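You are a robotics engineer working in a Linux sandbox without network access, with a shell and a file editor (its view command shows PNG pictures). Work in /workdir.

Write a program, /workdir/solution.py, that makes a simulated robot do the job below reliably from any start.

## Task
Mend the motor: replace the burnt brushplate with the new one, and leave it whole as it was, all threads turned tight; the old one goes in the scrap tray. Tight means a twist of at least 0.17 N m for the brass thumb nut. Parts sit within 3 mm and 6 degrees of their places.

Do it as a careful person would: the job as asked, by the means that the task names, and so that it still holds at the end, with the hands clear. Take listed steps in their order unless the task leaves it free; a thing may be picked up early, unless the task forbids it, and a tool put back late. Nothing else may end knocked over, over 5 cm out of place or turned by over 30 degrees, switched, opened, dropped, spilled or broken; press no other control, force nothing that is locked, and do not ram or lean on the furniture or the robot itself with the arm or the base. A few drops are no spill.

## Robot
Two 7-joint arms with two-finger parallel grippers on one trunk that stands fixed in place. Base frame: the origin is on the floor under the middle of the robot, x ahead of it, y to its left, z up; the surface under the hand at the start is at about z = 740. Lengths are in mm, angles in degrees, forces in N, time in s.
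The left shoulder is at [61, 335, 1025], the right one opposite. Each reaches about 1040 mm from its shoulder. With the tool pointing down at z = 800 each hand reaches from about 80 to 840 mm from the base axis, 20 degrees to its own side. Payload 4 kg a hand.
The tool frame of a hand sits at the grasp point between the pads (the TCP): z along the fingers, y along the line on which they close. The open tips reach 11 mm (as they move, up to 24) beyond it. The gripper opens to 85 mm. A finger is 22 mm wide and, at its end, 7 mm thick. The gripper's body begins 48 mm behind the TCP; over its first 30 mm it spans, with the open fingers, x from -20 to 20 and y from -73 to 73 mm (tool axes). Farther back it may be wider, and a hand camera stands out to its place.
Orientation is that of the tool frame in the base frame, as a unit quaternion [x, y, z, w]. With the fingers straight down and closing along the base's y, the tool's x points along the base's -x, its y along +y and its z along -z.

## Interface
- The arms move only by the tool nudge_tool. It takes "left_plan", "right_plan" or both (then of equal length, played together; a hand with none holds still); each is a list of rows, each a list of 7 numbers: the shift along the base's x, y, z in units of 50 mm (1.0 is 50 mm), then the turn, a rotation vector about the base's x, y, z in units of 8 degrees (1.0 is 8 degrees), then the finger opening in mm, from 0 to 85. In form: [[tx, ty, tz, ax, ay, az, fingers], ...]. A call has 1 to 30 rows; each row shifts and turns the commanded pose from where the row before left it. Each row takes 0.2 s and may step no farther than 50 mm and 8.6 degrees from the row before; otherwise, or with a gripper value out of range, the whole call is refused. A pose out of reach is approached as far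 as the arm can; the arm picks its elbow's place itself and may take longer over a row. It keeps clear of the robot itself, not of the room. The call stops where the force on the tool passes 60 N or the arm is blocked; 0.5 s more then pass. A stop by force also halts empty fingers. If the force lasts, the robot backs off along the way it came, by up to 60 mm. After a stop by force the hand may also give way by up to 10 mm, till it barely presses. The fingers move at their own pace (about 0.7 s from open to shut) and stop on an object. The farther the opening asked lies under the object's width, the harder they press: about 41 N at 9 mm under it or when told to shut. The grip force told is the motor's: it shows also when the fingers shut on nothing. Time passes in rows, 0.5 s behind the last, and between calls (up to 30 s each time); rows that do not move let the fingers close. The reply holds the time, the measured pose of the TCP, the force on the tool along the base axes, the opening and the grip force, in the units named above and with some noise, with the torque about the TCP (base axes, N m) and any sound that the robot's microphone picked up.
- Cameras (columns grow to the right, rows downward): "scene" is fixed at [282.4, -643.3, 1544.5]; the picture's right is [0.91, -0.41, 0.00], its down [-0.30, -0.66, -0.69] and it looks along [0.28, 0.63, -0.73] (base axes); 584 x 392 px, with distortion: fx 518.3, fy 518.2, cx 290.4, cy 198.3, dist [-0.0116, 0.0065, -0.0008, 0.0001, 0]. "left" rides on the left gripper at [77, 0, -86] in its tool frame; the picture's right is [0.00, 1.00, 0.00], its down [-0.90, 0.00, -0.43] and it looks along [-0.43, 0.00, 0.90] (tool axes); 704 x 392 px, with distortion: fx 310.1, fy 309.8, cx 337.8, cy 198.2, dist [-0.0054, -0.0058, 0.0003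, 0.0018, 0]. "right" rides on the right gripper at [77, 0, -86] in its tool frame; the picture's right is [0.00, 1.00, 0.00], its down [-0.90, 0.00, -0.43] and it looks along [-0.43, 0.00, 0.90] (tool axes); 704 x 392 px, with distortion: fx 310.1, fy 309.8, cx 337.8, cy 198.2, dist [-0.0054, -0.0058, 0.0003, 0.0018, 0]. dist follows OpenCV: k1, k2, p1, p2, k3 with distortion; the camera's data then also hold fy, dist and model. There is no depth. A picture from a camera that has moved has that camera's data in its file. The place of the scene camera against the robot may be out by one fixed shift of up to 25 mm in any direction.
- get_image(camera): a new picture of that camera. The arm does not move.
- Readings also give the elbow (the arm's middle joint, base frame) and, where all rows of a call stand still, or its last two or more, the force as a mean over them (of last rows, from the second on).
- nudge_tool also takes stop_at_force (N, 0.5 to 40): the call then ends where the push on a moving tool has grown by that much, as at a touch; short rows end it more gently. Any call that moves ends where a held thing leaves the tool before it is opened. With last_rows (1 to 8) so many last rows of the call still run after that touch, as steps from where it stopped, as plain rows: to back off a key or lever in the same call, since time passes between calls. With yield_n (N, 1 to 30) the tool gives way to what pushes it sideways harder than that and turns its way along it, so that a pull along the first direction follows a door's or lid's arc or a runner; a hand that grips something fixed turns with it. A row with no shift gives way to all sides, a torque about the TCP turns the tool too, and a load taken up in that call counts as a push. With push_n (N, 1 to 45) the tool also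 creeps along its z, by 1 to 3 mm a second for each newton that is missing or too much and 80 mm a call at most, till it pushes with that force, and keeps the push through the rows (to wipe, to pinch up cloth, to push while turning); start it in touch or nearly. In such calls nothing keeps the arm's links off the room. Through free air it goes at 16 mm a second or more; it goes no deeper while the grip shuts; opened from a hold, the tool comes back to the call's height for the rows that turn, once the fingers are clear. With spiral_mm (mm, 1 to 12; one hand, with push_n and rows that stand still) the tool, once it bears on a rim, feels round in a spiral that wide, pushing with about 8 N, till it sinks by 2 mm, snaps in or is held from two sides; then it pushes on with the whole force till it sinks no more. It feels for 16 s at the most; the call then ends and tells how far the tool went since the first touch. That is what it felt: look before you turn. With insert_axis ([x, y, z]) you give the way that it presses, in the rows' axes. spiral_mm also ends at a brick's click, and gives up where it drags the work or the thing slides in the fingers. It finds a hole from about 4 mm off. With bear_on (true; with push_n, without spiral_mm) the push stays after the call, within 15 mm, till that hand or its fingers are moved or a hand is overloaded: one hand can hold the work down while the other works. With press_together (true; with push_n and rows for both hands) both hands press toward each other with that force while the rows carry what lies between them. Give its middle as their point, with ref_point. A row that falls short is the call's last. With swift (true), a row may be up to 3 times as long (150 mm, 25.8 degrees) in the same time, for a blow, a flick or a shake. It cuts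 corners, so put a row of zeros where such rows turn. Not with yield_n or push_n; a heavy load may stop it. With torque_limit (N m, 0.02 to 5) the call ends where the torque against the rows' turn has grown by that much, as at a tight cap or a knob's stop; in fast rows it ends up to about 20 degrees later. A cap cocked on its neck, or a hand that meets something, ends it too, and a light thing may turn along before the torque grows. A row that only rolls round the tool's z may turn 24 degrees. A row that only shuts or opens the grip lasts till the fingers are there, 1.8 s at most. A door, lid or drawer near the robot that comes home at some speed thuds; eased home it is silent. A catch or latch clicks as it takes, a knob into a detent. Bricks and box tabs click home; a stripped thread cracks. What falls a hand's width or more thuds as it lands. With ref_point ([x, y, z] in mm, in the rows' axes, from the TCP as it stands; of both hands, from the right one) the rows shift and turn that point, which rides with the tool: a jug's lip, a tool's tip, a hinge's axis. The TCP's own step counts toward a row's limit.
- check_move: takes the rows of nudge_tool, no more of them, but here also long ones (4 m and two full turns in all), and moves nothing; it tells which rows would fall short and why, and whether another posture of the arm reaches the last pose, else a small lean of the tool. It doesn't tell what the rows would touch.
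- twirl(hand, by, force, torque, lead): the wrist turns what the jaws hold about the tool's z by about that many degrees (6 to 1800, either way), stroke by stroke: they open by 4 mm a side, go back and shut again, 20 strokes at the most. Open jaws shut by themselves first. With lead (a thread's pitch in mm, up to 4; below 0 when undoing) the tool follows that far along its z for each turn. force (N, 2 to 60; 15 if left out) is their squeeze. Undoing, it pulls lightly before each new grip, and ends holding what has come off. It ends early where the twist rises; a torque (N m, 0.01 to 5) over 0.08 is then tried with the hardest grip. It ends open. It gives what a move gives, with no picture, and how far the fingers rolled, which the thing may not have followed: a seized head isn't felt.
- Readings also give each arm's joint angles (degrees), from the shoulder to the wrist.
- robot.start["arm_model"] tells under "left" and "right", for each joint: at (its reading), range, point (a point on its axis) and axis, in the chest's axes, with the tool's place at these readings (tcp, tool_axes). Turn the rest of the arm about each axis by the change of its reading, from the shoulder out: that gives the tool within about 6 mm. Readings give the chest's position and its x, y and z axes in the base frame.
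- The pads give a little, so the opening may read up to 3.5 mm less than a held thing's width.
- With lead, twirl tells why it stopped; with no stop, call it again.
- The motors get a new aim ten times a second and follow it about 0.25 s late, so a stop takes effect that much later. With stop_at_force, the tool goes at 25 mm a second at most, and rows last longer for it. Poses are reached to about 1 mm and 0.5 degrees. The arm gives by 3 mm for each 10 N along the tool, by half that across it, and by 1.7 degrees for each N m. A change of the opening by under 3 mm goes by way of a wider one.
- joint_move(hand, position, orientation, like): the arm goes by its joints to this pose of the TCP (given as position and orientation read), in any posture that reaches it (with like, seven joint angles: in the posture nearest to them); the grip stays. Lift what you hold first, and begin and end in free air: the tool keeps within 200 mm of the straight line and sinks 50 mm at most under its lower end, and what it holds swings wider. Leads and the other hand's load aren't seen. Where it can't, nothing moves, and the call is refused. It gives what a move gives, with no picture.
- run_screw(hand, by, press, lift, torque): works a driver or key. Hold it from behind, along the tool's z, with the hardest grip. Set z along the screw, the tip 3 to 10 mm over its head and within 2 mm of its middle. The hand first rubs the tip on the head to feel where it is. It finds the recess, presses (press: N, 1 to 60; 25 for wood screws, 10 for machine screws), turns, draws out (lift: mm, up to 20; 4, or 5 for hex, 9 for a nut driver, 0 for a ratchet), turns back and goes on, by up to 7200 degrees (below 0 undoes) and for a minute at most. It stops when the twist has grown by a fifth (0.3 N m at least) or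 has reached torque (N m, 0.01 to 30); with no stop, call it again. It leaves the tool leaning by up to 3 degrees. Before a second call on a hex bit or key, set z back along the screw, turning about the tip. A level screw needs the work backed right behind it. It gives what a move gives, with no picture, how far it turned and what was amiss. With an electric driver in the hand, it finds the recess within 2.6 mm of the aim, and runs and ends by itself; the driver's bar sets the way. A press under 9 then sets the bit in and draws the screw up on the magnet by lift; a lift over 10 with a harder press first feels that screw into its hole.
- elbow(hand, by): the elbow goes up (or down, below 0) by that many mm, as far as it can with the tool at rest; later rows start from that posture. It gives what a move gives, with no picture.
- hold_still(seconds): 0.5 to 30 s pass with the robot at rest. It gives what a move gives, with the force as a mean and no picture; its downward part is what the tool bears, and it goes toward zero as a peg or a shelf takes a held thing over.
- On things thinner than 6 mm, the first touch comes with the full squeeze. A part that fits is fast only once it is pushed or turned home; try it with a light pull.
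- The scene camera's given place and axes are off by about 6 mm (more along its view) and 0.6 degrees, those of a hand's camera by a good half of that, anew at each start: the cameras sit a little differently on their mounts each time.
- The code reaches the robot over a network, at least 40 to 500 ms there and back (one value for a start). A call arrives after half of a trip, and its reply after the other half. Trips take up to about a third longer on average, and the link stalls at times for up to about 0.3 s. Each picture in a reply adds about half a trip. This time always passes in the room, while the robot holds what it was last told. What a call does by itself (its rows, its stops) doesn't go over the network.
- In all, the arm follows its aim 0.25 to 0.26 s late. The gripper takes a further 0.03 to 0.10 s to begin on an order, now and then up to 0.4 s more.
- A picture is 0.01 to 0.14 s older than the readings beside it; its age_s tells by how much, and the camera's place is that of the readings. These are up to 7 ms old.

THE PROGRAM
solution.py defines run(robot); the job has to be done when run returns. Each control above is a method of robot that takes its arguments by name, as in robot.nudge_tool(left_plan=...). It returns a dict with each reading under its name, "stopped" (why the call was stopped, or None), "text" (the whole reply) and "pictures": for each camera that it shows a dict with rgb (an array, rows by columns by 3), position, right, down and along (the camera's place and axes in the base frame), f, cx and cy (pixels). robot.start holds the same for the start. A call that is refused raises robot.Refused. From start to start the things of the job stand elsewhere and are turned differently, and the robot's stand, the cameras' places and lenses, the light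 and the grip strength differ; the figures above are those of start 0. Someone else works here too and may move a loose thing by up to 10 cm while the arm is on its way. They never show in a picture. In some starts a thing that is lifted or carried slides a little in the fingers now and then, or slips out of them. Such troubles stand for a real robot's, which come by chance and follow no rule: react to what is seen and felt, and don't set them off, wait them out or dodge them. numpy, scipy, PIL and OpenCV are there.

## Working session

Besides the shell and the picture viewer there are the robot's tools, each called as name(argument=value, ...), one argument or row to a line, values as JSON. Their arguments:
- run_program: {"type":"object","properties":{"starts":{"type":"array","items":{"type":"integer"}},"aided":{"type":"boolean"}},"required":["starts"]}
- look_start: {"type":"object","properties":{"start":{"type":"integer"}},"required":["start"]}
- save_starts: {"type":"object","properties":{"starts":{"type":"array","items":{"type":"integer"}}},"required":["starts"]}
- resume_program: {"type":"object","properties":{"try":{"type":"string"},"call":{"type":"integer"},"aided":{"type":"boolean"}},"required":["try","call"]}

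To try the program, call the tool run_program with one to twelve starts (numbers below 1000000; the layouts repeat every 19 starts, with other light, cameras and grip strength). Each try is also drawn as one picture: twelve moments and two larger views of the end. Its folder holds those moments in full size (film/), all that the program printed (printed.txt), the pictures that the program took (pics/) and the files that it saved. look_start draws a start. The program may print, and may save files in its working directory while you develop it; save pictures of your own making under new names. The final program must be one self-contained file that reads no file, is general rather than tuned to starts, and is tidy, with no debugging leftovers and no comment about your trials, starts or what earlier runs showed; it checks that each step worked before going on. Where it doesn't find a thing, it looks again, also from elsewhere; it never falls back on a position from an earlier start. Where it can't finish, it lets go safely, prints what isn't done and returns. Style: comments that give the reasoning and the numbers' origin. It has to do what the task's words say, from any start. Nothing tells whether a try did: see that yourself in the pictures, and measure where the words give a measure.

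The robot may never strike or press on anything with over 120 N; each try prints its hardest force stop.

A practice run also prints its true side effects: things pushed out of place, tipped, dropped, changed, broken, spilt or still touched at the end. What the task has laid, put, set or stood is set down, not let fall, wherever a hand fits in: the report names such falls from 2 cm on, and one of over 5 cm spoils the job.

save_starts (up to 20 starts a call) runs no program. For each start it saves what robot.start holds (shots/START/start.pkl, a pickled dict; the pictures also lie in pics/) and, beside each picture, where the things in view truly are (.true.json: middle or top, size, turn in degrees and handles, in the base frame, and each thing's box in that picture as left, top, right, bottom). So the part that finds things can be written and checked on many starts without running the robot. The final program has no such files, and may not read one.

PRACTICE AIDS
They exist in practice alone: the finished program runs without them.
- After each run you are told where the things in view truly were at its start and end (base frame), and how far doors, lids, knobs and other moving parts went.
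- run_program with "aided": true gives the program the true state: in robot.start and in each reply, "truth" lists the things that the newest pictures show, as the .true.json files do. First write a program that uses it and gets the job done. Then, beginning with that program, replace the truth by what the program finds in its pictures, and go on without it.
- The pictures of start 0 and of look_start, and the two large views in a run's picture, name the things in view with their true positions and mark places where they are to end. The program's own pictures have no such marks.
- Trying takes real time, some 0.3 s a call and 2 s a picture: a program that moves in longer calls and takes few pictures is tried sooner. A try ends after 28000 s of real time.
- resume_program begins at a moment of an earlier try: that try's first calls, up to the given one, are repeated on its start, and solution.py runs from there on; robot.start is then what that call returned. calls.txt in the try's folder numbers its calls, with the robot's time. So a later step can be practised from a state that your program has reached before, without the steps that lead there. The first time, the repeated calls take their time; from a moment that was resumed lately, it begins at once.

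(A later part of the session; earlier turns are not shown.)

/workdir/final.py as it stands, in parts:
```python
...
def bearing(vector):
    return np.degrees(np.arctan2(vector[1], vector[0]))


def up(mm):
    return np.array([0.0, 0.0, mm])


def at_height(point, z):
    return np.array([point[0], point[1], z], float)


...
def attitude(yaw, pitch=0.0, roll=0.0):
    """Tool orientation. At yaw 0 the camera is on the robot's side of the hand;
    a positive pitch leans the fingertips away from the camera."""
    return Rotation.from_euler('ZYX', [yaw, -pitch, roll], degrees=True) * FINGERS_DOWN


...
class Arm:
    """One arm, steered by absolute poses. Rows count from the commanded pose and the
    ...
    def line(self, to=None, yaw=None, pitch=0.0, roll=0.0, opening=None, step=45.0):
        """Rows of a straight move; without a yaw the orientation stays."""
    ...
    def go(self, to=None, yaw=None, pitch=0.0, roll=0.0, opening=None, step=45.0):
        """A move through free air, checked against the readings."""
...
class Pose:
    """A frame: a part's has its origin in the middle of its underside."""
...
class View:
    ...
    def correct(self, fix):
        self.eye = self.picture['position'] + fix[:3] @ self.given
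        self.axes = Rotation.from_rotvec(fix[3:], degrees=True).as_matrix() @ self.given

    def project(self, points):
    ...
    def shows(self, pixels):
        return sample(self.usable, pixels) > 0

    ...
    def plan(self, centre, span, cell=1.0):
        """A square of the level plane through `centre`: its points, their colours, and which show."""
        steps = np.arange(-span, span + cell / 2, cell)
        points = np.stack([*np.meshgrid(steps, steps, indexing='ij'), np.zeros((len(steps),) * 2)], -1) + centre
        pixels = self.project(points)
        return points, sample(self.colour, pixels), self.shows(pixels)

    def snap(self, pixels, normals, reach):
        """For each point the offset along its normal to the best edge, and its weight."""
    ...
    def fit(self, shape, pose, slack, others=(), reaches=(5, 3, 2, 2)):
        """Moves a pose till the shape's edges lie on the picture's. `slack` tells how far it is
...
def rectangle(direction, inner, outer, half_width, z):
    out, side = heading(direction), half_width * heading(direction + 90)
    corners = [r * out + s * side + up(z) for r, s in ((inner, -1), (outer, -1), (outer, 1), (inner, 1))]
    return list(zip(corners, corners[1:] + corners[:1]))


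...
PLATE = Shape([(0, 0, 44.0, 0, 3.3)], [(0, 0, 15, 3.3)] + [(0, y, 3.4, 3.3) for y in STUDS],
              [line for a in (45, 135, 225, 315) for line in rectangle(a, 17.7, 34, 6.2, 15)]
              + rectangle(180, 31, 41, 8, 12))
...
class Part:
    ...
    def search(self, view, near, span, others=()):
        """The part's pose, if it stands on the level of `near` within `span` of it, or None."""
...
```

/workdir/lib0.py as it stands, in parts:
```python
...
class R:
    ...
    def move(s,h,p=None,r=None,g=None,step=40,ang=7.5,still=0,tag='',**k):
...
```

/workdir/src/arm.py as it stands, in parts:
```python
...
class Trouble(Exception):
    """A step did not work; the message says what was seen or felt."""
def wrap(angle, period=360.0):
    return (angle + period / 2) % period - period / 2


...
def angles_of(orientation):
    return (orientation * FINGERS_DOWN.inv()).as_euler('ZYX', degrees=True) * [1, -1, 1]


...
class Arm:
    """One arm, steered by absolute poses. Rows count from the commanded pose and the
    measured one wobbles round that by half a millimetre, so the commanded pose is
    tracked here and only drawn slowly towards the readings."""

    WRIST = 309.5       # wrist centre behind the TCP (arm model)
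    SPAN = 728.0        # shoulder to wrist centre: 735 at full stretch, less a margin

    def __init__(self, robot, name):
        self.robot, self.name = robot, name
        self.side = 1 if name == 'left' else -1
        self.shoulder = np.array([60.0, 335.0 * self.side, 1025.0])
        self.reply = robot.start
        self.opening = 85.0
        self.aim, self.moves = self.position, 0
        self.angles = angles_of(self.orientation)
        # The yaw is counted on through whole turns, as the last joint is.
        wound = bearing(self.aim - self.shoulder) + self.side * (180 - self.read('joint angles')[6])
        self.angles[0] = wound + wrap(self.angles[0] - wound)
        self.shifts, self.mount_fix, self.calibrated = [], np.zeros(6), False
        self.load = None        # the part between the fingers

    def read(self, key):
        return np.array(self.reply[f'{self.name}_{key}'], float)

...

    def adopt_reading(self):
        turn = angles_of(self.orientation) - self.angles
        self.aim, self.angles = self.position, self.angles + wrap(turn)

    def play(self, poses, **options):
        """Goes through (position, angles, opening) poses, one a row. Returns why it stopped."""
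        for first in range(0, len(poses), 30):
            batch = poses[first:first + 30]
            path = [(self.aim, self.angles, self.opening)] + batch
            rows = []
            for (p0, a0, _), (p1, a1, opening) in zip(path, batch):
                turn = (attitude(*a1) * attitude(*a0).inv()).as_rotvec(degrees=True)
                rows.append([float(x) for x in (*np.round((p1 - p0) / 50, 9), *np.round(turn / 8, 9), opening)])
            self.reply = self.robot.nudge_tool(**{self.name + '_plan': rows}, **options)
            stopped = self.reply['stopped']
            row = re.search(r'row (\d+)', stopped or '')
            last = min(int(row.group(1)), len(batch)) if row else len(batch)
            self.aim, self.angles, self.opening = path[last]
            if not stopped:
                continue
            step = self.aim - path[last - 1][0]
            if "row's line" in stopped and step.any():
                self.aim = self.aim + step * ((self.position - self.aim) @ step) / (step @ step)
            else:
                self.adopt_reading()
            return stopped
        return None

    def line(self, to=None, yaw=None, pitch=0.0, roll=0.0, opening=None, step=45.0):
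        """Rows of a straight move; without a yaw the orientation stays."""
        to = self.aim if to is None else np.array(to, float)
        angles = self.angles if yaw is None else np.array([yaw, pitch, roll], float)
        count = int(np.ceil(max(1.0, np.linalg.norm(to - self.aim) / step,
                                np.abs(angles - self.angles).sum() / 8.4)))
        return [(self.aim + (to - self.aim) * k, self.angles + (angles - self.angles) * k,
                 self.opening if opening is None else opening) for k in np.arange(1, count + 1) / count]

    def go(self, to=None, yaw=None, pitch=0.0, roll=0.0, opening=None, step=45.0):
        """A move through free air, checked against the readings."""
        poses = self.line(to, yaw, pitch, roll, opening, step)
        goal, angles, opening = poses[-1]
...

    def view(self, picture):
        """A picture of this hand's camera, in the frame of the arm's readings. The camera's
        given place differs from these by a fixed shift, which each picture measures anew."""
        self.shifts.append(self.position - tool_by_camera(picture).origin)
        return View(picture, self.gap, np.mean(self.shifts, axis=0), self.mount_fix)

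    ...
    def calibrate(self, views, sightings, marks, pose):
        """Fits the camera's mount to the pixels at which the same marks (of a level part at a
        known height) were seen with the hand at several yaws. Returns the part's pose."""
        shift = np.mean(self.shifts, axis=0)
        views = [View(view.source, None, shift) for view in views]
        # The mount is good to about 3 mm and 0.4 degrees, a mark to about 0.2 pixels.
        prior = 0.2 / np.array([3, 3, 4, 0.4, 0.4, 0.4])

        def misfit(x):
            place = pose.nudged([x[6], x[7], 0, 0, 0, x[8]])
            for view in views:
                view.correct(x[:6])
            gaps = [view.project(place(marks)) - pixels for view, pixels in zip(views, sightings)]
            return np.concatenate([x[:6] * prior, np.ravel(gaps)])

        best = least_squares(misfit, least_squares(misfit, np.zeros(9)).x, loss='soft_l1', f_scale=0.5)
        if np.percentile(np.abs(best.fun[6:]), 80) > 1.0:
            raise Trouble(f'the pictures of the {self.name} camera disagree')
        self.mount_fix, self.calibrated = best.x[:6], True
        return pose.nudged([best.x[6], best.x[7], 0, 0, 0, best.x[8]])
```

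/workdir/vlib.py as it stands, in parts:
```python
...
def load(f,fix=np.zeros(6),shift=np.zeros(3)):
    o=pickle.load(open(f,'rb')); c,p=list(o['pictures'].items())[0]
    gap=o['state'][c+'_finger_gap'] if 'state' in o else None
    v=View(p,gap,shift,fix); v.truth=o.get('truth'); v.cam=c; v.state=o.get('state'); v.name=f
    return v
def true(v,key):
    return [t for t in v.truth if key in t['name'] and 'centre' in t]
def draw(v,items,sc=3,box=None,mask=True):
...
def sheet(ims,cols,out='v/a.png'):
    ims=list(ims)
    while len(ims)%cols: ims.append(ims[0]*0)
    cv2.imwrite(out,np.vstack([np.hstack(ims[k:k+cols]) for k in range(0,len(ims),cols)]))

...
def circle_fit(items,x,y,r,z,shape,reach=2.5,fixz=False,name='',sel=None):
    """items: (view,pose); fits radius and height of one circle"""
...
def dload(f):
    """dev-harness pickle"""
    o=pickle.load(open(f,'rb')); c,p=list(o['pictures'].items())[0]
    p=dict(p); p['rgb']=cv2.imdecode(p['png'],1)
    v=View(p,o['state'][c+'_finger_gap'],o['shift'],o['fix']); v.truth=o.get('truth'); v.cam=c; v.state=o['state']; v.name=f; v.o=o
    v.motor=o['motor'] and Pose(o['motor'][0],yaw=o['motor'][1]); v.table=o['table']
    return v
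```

View /workdir/v/a.png

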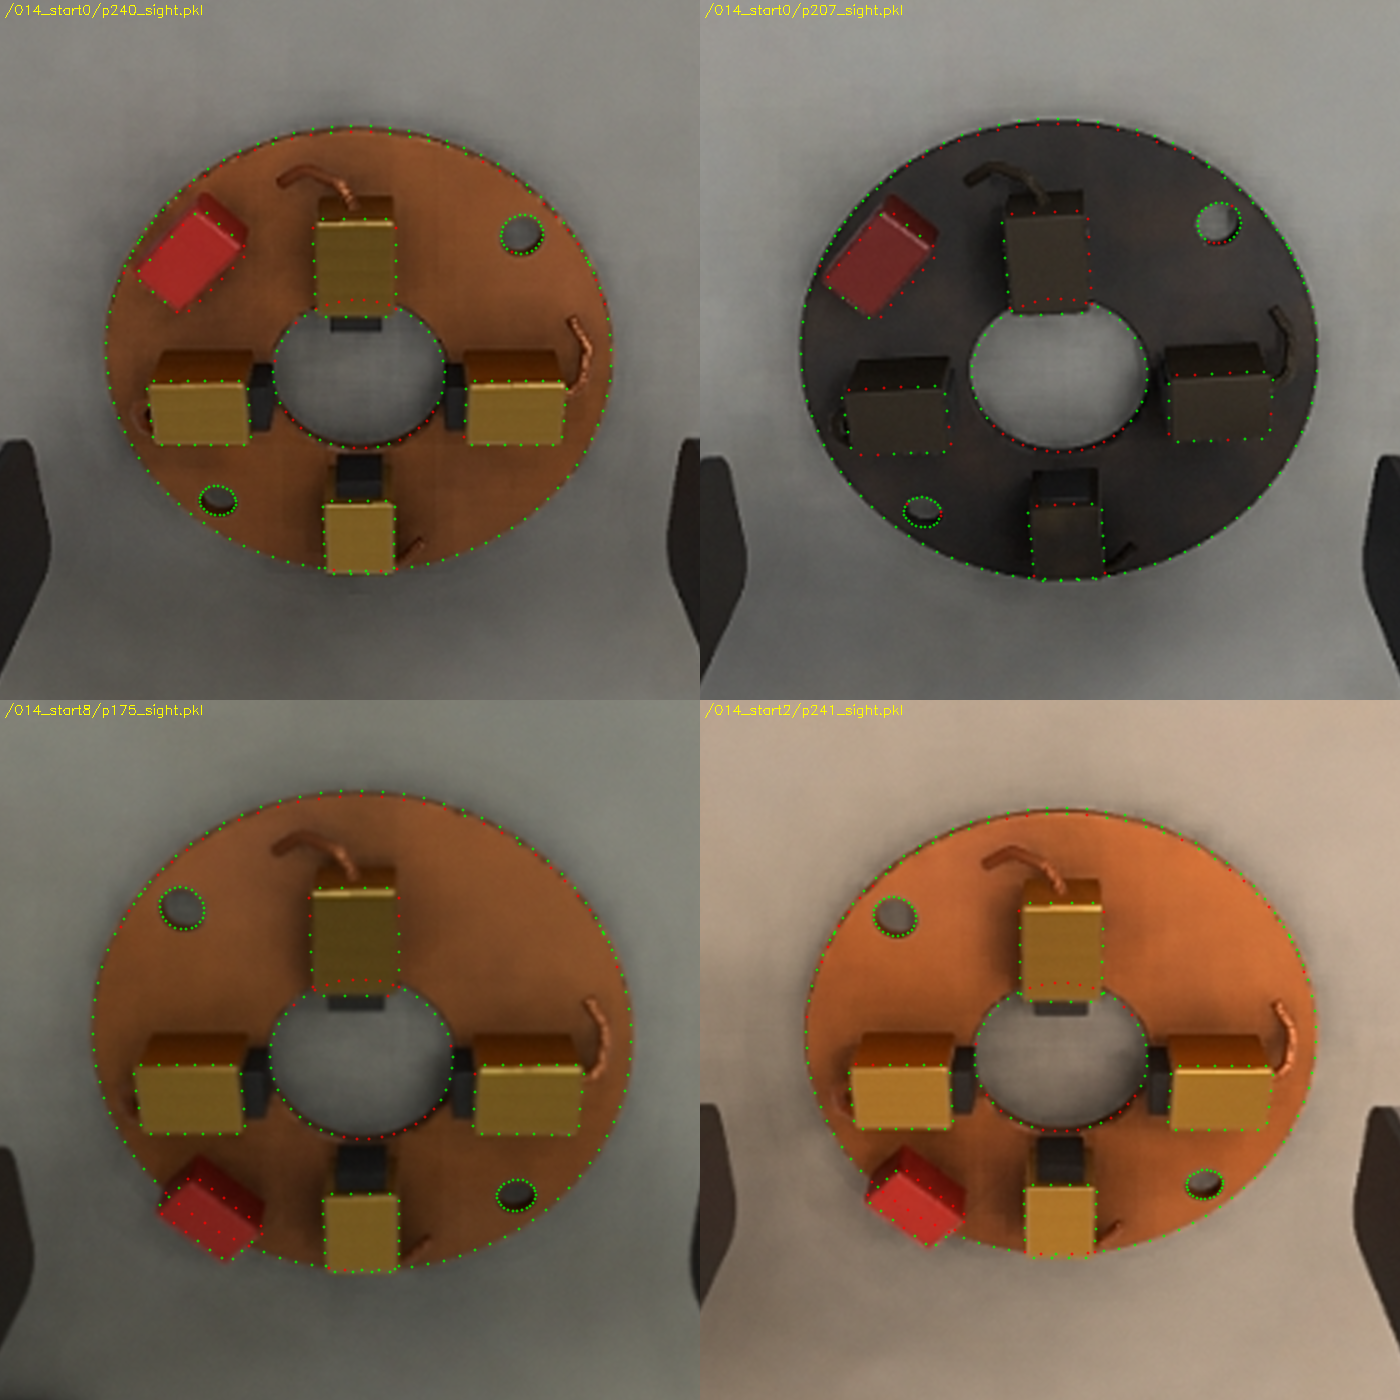

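```bash
cd /workdir && cat > t12.py <<'E'
from vlib import *
items=[]
for f in sorted(glob.glob('runs/014_start*/p*.pkl')):
    if not any(k in f for k in ('sight','park','measure_hold','install','calibrate_on')): continue
    v=dload(f)
    for key in ('new','burnt'):
        for t in true(v,key):
            po=Pose(np.array(t['centre'])-up(7.3),yaw=t['yaw']+90)
            if np.linalg.norm(po.origin-v.eye)>200 or t['tilt']>0: continue
            po,s=v.fit(PLATE,po,[1,1,.5,0,0,1])
            if s>.6: items.append((v,po)); print(f,key,round(s,2))
def fit_rect(direction,q0):
    q=np.array(q0,float)
    def pts(q):
        P=[];D=[]
        for d in direction:
            for a,b in rectangle(d,*q):
                for k in np.linspace(.15,.85,7): P.append(a+(b-a)*k); D.append((b-a)/np.linalg.norm(b-a))
        return np.array(P),np.array(D)
    for reach in (4,3,2,2):
        M=[]
        for v,po in items:
            P,D=pts(q); px=v.project(po(P)); al=v.project(po(P+.1*D))-px; n=al[:,::-1]*[1,-1]/np.hypot(*al.T)[:,None]
            off,w=v.snap(px,n,reach); w=w*v.shows(px[None])[0]; M.append((v,po,px+off[:,None]*n,n,w))
        f=lambda q:np.concatenate([((v.project(po(pts(q)[0]))-tg)*n).sum(1)*w for v,po,tg,n,w in M])
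        o=least_squares(f,q,loss='cauchy',f_scale=.5); q=o.x
        print(q,np.median(np.abs(o.fun[o.fun!=0])))
fit_rect([180],[32,41,8,10.5]); fit_rect([45,135,225,315],[17.7,34,6.2,15])
for a in ((0,0,44,3.3),(0,0,15,3.3),(0,38,3.4,3.3),(0,-38,3.4,3.3)): circle_fit(items,*a,PLATE,name=str(a))
E
python3 t12.py
```

```text
runs/014_start0/p180_measure_hold.pkl burnt 0.67
runs/014_start0/p200_park.pkl burnt 0.72
runs/014_start0/p207_sight.pkl burnt 0.74
runs/014_start0/p240_sight.pkl new 0.84
runs/014_start0/p251_measure_hold.pkl new 0.72
runs/014_start0/p259_install.pkl new 0.65
runs/014_start2/p187_measure_hold.pkl burnt 0.61
runs/014_start2/p195_park.pkl burnt 0.66
runs/014_start2/p213_sight.pkl burnt 0.71
runs/014_start2/p241_sight.pkl new 0.82
runs/014_start8/p164_measure_hold.pkl burnt 0.63
runs/014_start8/p175_sight.pkl new 0.8
runs/014_start8/p184_measure_hold.pkl new 0.62
[31.94 41.64  7.74 12.11] 0.2745901754066131
[31.93 41.68  7.74 12.1 ] 0.2764166007240593
[31.93 41.67  7.74 12.1 ] 0.2780399131134773
[31.93 41.68  7.74 12.1 ] 0.2778453109879363
[17.89 33.67  5.95 15.21] 0.18992178786227637
[17.89 33.68  5.95 15.21] 0.1941005385532235
[17.89 33.68  5.95 15.21] 0.19338658824648794
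[17.89 33.68  5.95 15.21] 0.1931104457940794
(0, 0, 44, 3.3) r 44.30 z 2.79 med|res| 0.24 clear 0.95 n 1403Traceback (most recent call last):
  File "/workdir/t12.py", line 29, in <module>
    for a in ((0,0,44,3.3),(0,0,15,3.3),(0,38,3.4,3.3),(0,-38,3.4,3.3)): circle_fit(items,*a,PLATE,name=str(a))
                                                                         ~~~~~~~~~~^^^^^^^^^^^^^^^^^^^^^^^^^^^^
  File "/workdir/vlib.py", line 51, in circle_fit
    w=np.concatenate([m[5] for m in M])
ValueError: need at least one array to concatenate
```

```bash
cd /workdir && cat > t13.py <<'E'
from vlib import *
fx=pickle.load(open('fixes.pkl','rb'))[0]
ims=[]
M=Pose([635,-50,815.])
for v,M in [(load('runs/008_start0/bare0.pkl',*fx),M),(load('runs/008_start0/bare1.pkl',*fx),M),(dload('runs/014_start0/p166_sight.pkl'),M),(dload('runs/014_start0/p259_install.pkl'),M),(dload('runs/014_start0/p007_find_motor.pkl'),M),(dload('runs/014_start0/p287_install.pkl'),M)]:
    im=draw(v,[(PLATE,M)],sc=2,box=460,mask=False); ims.append(im)
sheet(ims,3)
E
python3 t13.py
```

```text
(no output)
```

View /workdir/v/a.png

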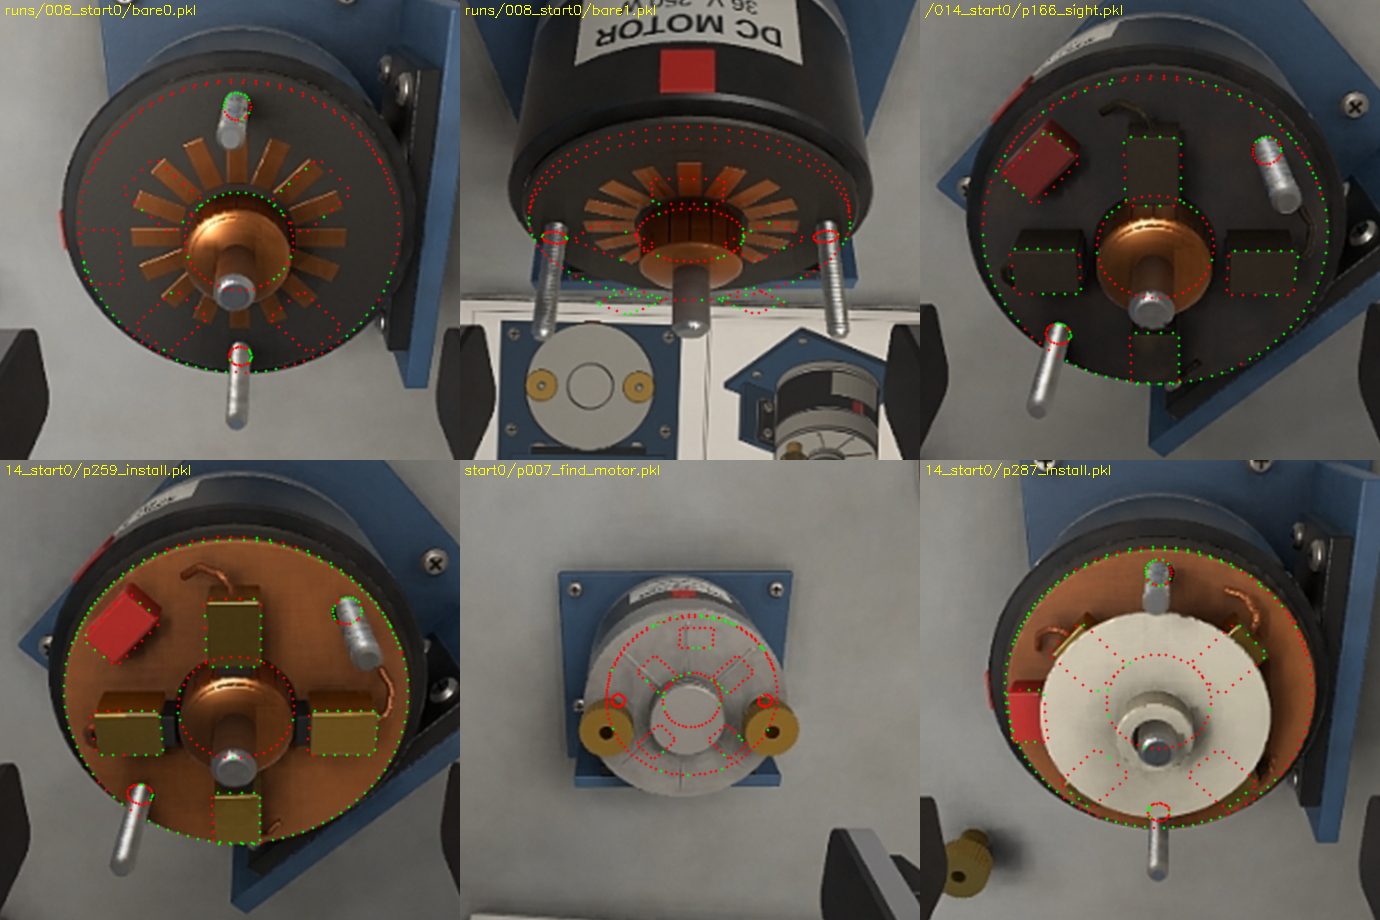

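```bash
cd /workdir && cat > t14.py <<'E'
from vlib import *
ims=[]
for f in ('p007_find_motor','p010_measure_motor','p016_measure_motor','p020_measure_motor','p023_measure_motor'):
    v=dload(f'runs/014_start0/{f}.pkl'); o=pickle.load(open('runs/014_start0/p060_measure_hold.pkl','rb')); v.correct(o['fix'])
    row=[]
    for z in (746,802):
        P,c,s=v.plan(np.array([635,-50,z]),100,0.6)
        im=np.clip(c[...,::-1]*170,0,255).astype(np.uint8).copy()
        for k in range(-100,101,20):
            q=int((k+100)/.6); cv2.line(im,(q,0),(q,333),(0,255,255) if k else (0,0,255),1); cv2.line(im,(0,q),(333,q),(0,255,255) if k else (0,0,255),1)
        row.append(cv2.addWeighted(im,.3,np.clip(c[...,::-1]*170,0,255).astype(np.uint8),.7,0))
    ims.append(np.vstack(row))
sheet(ims,5)
E
python3 t14.py
cat > src/exp2.py <<'E'

def run(robot):
    o = robot.get_image(camera='right'); print([k for k in o], o['text'][:600])
    arm = Arm(robot, 'right')
    arm.go([500, -100, 900], 0.0)
    for spot in ([420, -150], [480, -50], [520, 60], [560, -200]):
        head = np.array([*spot, 760.]); b = bearing(head - arm.shoulder)
        for pitch in (-50, -65, 35):
            res = []
            for rel in range(-30, -331, -30):
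                yaw = b + rel
                tcp = head - 17 * attitude(yaw, pitch).apply([0, 0, 1])
                rows = [[*((at_height(tcp, 850) - arm.aim) / 50), 0, 0, (yaw - arm.yaw) / 8, 40],
                        [0, 0, 0, *((attitude(yaw, pitch) * attitude(yaw).inv()).as_rotvec(degrees=True) / 8), 40],
                        [0, 0, (tcp[2] - 850) / 50, 0, 0, 0, 40]]
                r = robot.check_move(right_plan=[[float(x) for x in row] for row in rows])
                res.append((rel, r['text'].replace('\n', ' | ')[:170]))
            print(spot, pitch, round(b)); print(*res, sep='\n')
    print(r)
E
cat final.py src/exp2.py > solution.py
```

```text
(no output)
```

View /workdir/v/a.png

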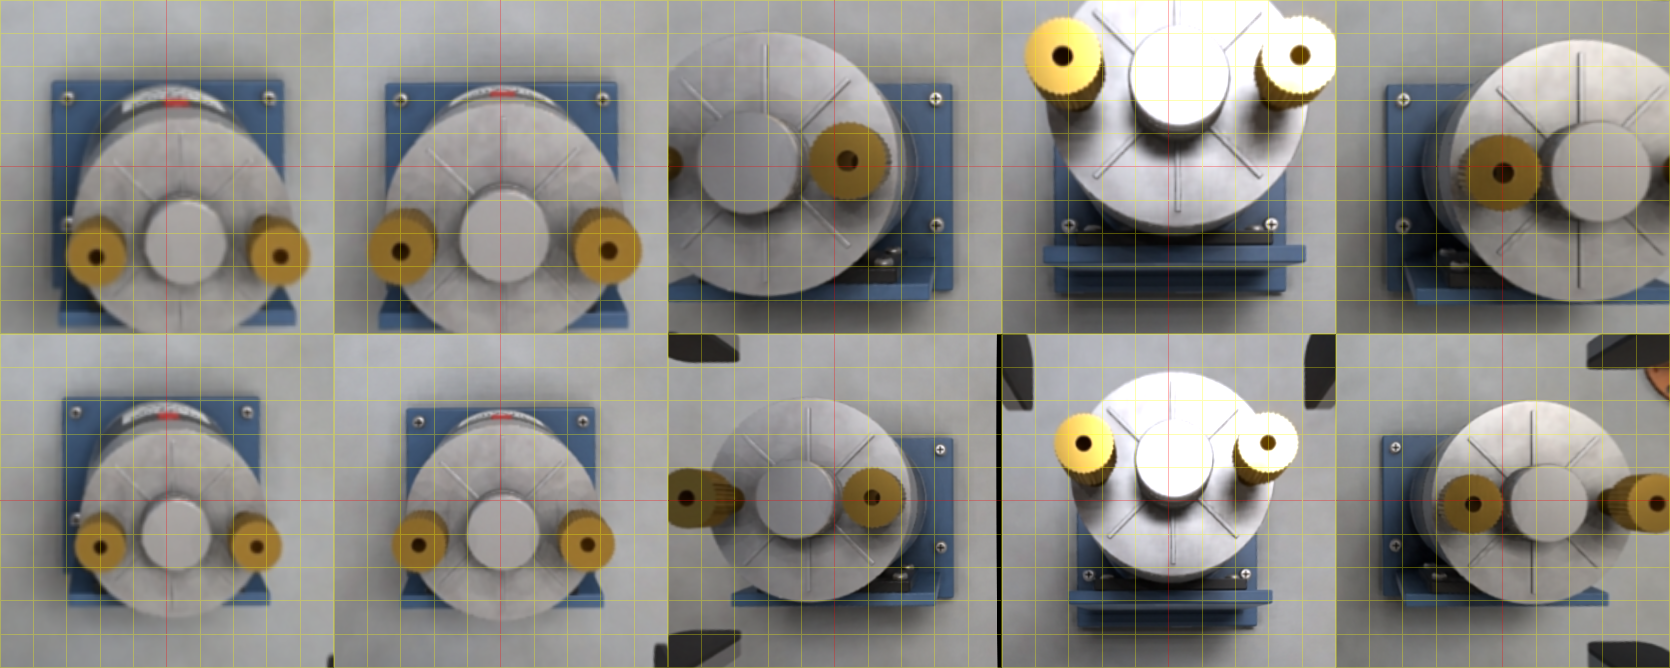

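run_program(
  starts=[0],
  aided=true,
)

```text
start 0: the program ran to its end; ended at 54 s after 135 calls; force stops 0; side effects: none; picture: runs/016_start0/film.png
truly, at the start (base frame, mm): new brushplate middle [519.0, 130.0, 747.0], turned -38.0 degrees; motor end cover middle [635.0, -50.0, 831.0], turned -90.0 degrees; brass thumb nut middle [635.0, -12.0, 850.0], turned -90.0 degrees; brass thumb nut middle [635.0, -88.0, 850.0], turned -90.0 degrees; scrap tray top [656.0, -320.0, 744.0], turned -116.0 degrees
truly, at the end (base frame, mm): new brushplate middle [519.0, 130.0, 747.0], turned -38.0 degrees; motor end cover middle [635.0, -50.0, 831.0], turned -90.0 degrees; brass thumb nut middle [635.0, -12.0, 850.0], turned -90.0 degrees; brass thumb nut middle [635.0, -88.0, 850.0], turned -90.0 degrees; scrap tray top [656.0, -320.0, 744.0], turned -116.0 degrees; scrap tray middle [656.0, -320.0, 752.0], turned -116.0 degrees
ry row is in reach')
(-150, 'every row is in reach')
(-180, 'every row is in reach')
(-210, 'every row is in reach')
(-240, 'every row is in reach')
(-270, 'every row is in reach')
(-300, 'every row is in reach')
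(-330, 'right hand would fall short: row 2, 3 (row 2: joint 6 at its end (1 is at the shoulder); short by 0.0 mm and 8.0 degrees; no clear posture reaches the last pose from here')
[560, -200] -65 15
(-30, 'right hand would fall short: row 2, 3 (row 2: joint 6 at its end (1 is at the shoulder); short by 1.0 mm and 23.0 degrees; no clear posture reaches the last pose from her')
(-60, 'every row is in reach')
(-90, 'every row is in reach')
(-120, 'every row is in reach')
(-150, 'every row is in reach')
(-180, 'right hand would fall short: row 2 (row 2: joint 4 at its end (1 is at the shoulder); short by 0.0 mm and 7.0 degrees; another posture of the arm reaches the last pose)')
(-210, 'every row is in reach')
(-240, 'every row is in reach')
(-270, 'every row is in reach')
(-300, 'every row is in reach')
(-330, 'right hand would fall short: row 2, 3 (row 2: joint 6 at its end (1 is at the shoulder); short by 2.0 mm and 23.0 degrees; no clear posture reaches the last pose from her')
[560, -200] 35 15
(-30, 'every row is in reach')
(-60, 'every row is in reach')
(-90, 'every row is in reach')
(-120, 'every row is in reach')
(-150, 'every row is in reach')
(-180, 'every row is in reach')
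(-210, 'every row is in reach')
(-240, 'every row is in reach')
(-270, 'every row is in reach')
(-300, 'every row is in reach')
(-330, 'every row is in reach')
{'stopped': None, 'text': 'every row is in reach', 'every row is in reach': '', 'truth': [{'name': 'new brushplate', 'centre': [519.0, 130.0, 747.0], 'size': [87.0, 87.0, 15.0], 'yaw': -38.0, 'tilt': 0, 'foot_top_z': [740.0, 755.0]}, {'name': 'motor end cover', 'centre': [635.0, -50.0, 831.0], 'size': [101.0, 101.0, 39.0], 'yaw': -90.0, 'tilt': 0, 'foot_top_z': [812.0, 851.0]}, {'name': 'brass thumb nut', 'centre': [635.0, -12.0, 850.0], 'size': [25.0, 25.0, 26.0], 'yaw': -90.0, 'tilt': 0, 'foot_top_z': [837.0, 863.0]}, {'name': 'brass thumb nut', 'centre': [635.0, -88.0, 850.0], 'size': [25.0, 25.0, 26.0], 'yaw': -90.0, 'tilt': 0, 'foot_top_z': [837.0, 863.0]}, {'name': 'scrap tray', 'top': [656.0, -320.0, 744.0], 'size': [134.0, 134.0], 'yaw': -116.0}, {'name': 'scrap tray', 'centre': [656.0, -320.0, 752.0], 'size': [140.0, 140.0, 25.0], 'yaw': -116.0, 'tilt': 0, 'foot_top_z': [740.0, 765.0]}], 'pictures': {}}
```

```bash
cd /workdir; head -c 1500 runs/016_start0/printed.txt | head -14 | cut -c1-700; echo; python3 - <<'E'
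import re
cur=None
for l in open('/workdir/runs/016_start0/printed.txt'):
    if re.match(r'\[\d+, -?\d+\] ',l): print(); print(l.strip(),end=': ')
    m=re.match(r"\((-\d+), '(.*)",l)
    if m and 'every row' not in l: print(m.group(1),re.search(r'row \d: ([a-z 0-9]*)',l).group(1),end='; ')
E
```

```text
['stopped', 'text', 'taken', 'truth', 'pictures'] taken
[420, -150] -50 27
(-30, 'every row is in reach')
(-60, 'every row is in reach')
(-90, 'every row is in reach')
(-120, 'every row is in reach')
(-150, 'right hand would fall short: row 2, 3 (row 2: joint 4 at its end (1 is at the shoulder); short by 0.0 mm and 4.0 degrees; no clear posture reaches the last pose from here')
(-180, 'right hand would fall short: row 2, 3 (row 2: joint 4 at its end (1 is at the shoulder); short by 1.0 mm and 17.0 degrees; no clear posture reaches the last pose from her')
(-210, 'right hand would fall short: row 2, 3 (row 2: joint 4 at its end (1 is at the shoulder); short by 1.0 mm and 5.0 degrees; no clear posture reaches the last pose from here')
(-240, 'every row is in reach')
(-270, 'every row is in reach')
(-300, 'right hand would fall short: row 2, 3 (row 2: the arm would meet the other arm; short by 0.0 mm and 27.0 degrees; another posture of the arm reaches the last pose)')
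(-330, 'every row is in reach')
[420, -150] -65 27


[420, -150] -50 27: -150 joint 4 at its end ; -180 joint 4 at its end ; -210 joint 4 at its end ; -300 the arm would meet the other arm; 
[420, -150] -65 27: -150 joint 4 at its end ; -180 joint 4 at its end ; -210 joint 4 at its end ; -300 the arm would meet the other arm; -330 the arm would meet the other arm; 
[420, -150] 35 27: -120 the arm would meet the other arm; 
[480, -50] -50 34: -30 joint 6 at its end ; -270 the arm would meet the other arm; -300 the arm would meet the other arm; -330 the arm would meet the other arm; 
[480, -50] -65 34: -30 joint 6 at its end ; -180 joint 4 at its end ; -270 the arm would meet the other arm; -300 the arm would meet the other arm; -330 the arm would meet the other arm; 
[480, -50] 35 34: -90 the arm would meet the other arm; -120 the arm would meet the other arm; -150 the arm would meet the other arm; 
[520, 60] -50 41: -30 joint 6 at its end ; -60 joint 6 at its end ; -150 the arm would meet the other arm; -180 the arm would meet the other arm; -210 the arm would meet the other arm; -240 the arm would meet the other arm; -270 the arm would meet the other arm; -300 the arm would meet the other arm; -330 the arm would meet the other arm; 
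[520, 60] -65 41: -30 joint 4; -60 joint 6 at its end ; -150 the arm would meet the other arm; -180 the arm would meet the other arm; -210 the arm would meet the other arm; -240 the arm would meet the other arm; -270 the arm would meet the other arm; -300 the arm would meet the other arm; -330 the arm would meet the other arm; 
[520, 60] 35 41: -30 the arm would meet the other arm; -60 the arm would meet the other arm; -90 the arm would meet the other arm; -120 the arm would meet the other arm; -150 the arm would meet the other arm; -180 the arm would meet the other arm; -210 joint 6 at its end ; -330 the arm would meet the other arm; 
[560, -200] -50 15: -30 joint 6 at its end ; -330 joint 6 at its end ; 
[560, -200] -65 15: -30 joint 6 at its end ; -180 joint 4 at its end ; -330 joint 6 at its end ; 
[560, -200] 35 15: 
```

```bash
cd /workdir && cp -r src src_014 && cat > src/head.py <<'E'
"""Replaces the burnt brushplate of a motor that stands on the bench.

From the top the motor holds two brass thumb nuts, the cover, an insulating disc and the
brushplate, all threaded over two studs and the shaft. One arm takes them off and sets them
on the table, lays the burnt plate in the scrap tray and builds the motor up again round the
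new one. The other arm only carries what lies out of the first one's reach.

The holes leave about a millimetre of play, less than a hand camera is off on its mount. So
the camera is first calibrated on the nuts, and each part is measured again in the fingers
before it goes down. Parts are found by fitting edge models of them to the pictures.

Lengths are in mm, angles in degrees, forces in N; places are in the base frame.
"""
import re

import cv2
import numpy as np
from scipy.optimize import least_squares
from scipy.spatial.transform import Rotation


E
python3 - <<'E'
import re
p='/workdir/src/arm.py'; s=open(p).read()
s=s.replace('''    """One arm, steered by absolute poses. Rows count from the commanded pose and the
    measured one wobbles round that by half a millimetre, so the commanded pose is
    tracked here and only drawn slowly towards the readings."""
''','''    """One arm, steered by absolute poses. Rows count from the commanded pose, which each move
    misses by a new small error. Correcting a single miss would only carry it into the next
    move, so the commanded pose is tracked here and drawn towards the readings by degrees."""
''')
s=s.replace('''    SPAN = 728.0        # shoulder to wrist centre: 735 at full stretch, less a margin
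''','''    SPAN = 728.0        # shoulder to wrist centre: 735 at full stretch, less a margin
    FAST_MISS, SLOW_MISS = 1.4, 0.4     # scatter of the readings after a free and a feeling move
''')
s=s.replace("self.aim, self.moves = self.position, 0","self.aim, self.doubt = self.position, self.FAST_MISS ** 2")
a=s.index("    def adopt_reading(self):"); b=s.index("    def view(self, picture):")
s=s[:a]+'''    def adopt_reading(self):
        turn = angles_of(self.orientation) - self.angles
        self.aim, self.angles, self.doubt = self.position, self.angles + wrap(turn), 1.0

    def track(self, scatter):
        """A Kalman step; `doubt` is the variance of the tracked pose, and grows with each move."""
        self.doubt += 0.15 ** 2
        gain = self.doubt / (self.doubt + scatter ** 2)
        self.aim, self.doubt = self.aim + gain * (self.position - self.aim), self.doubt * (1 - gain)

    def plan(self, poses):
        """The rows that go through these (position, angles, opening) poses."""
        rows = []
        for (p0, a0, _), (p1, a1, opening) in zip([(self.aim, self.angles, None)] + poses, poses):
            turn = (attitude(*a1) * attitude(*a0).inv()).as_rotvec(degrees=True)
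            rows.append([float(x) for x in (*np.round((p1 - p0) / 50, 9), *np.round(turn / 8, 9), opening)])
        return {self.name + '_plan': rows}

    def play(self, poses, **options):
        """Goes through the poses, one a row. Returns why it stopped early, or None."""
        for first in range(0, len(poses), 30):
            batch = poses[first:first + 30]
            path = [(self.aim, self.angles, self.opening)] + batch
            self.reply = self.robot.nudge_tool(**self.plan(batch), **options)
            stopped = self.reply['stopped']
            row = re.search(r'row (\\d+)', stopped or '')
            last = min(int(row.group(1)), len(batch)) if row else len(batch)
            self.aim, self.angles, self.opening = path[last]
            if not stopped:
                continue
            # The reply tells where the commanded pose is left: on the row's line, or at the reading.
            step = self.aim - path[last - 1][0]
            if "row's line" in stopped and step.any():
                self.aim = self.aim + step * ((self.position - self.aim) @ step) / (step @ step)
            else:
                self.adopt_reading()
            return stopped.split(';')[0]
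        return None

    def line(self, to=None, yaw=None, pitch=0.0, roll=0.0, opening=None, step=45.0):
        """Poses of a straight move; without a yaw the orientation stays."""
        to = self.aim if to is None else np.array(to, float)
        angles = self.angles if yaw is None else np.array([yaw, pitch, roll], float)
        count = int(np.ceil(max(1.0, np.linalg.norm(to - self.aim) / step,
                                np.abs(angles - self.angles).sum() / 8.4)))
        return [(self.aim + (to - self.aim) * k, self.angles + (angles - self.angles) * k,
                 self.opening if opening is None else opening) for k in np.arange(1, count + 1) / count]

    def can_go(self, *pose):
        return 'fall short' not in self.robot.check_move(**self.plan(self.line(*pose)))['text']

    def go(self, to=None, yaw=None, pitch=0.0, roll=0.0, opening=None, step=45.0):
        """A move through free air, checked against the readings."""
        poses = self.line(to, yaw, pitch, roll, opening, step)
        goal, angles, opening = poses[-1]
        for _ in range(3):
            stopped = self.play(poses + poses[-1:])
            if stopped:
                raise Trouble(f'{self.name} arm {stopped}')
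            askew = np.degrees((self.orientation * attitude(*angles).inv()).magnitude())
            if np.linalg.norm(self.position - goal) < 5 * self.FAST_MISS and askew < 2:
                self.track(self.FAST_MISS)
                return
            self.rest(2)
            self.adopt_reading()
            poses = self.line(goal, *angles, opening, step)
        raise Trouble(f'{self.name} arm does not reach {np.round(goal)}')

    def rest(self, rows=2, opening=None):
        """Stands still; the reply's force is then a mean."""
        self.play([(self.aim, self.angles, self.opening if opening is None else opening)] * rows)

    def feel(self, to, force, step=2.0):
        """A slow straight move that ends at a touch. Tells whether there was one."""
        stopped = self.play(self.line(to, step=step), stop_at_force=force)
        if stopped and 'force' not in stopped:
            raise Trouble(f'{self.name} arm {stopped}')
        if np.linalg.norm(self.read('wrist_force')) < 2.5:      # more would bend the arm
            self.track(self.SLOW_MISS)
        return bool(stopped)

'''+s[b:]
s=s.replace('''        """Fits the camera's mount to the pixels at which the same marks (of a level part at a
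        known height) were seen with the hand at several yaws. Returns the part's pose."""''','''        """Fits the camera's mount to the pixels at which the same marks, of a part at a known
        height, were seen with the hand at several yaws. Returns the part's pose."""''')
open(p,'w').write(s)
E
grep -n "row's line" runs/014_start0/pics/* 2>/dev/null | head -2; grep -ho "stopped in row[^\"]*" runs/012_start0/printed.txt runs/010_start0/printed.txt runs/007_start0/printed.txt | sed -E 's/row [0-9]+/row N/' | sort | uniq -c | sort -rn | head
```

```text
      1 stopped in row N (right hand): the torque grew by the amount asked; t J7 -11.8
      1 stopped in row N (right hand): the force on the tool changed by as much as was asked; the commanded pose now lies on the row's line, as far along as the tool got J7 21.5
      1 stopped in row N (right hand): the force on the tool changed by as much as was asked; the commanded pose now lies on the row's line, as far along as the tool got
      1 stopped in row N (right hand): the force on the tool changed by as muc J7 92.1
      1 stopped in row N (right hand): the force on the tool changed by as muc J7 49.2
      1 stopped in row N (right hand): the force on the tool changed by as muc J7 153.6
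      1 stopped in row N (right hand): the force on the tool changed by as mu J7 50.3
```

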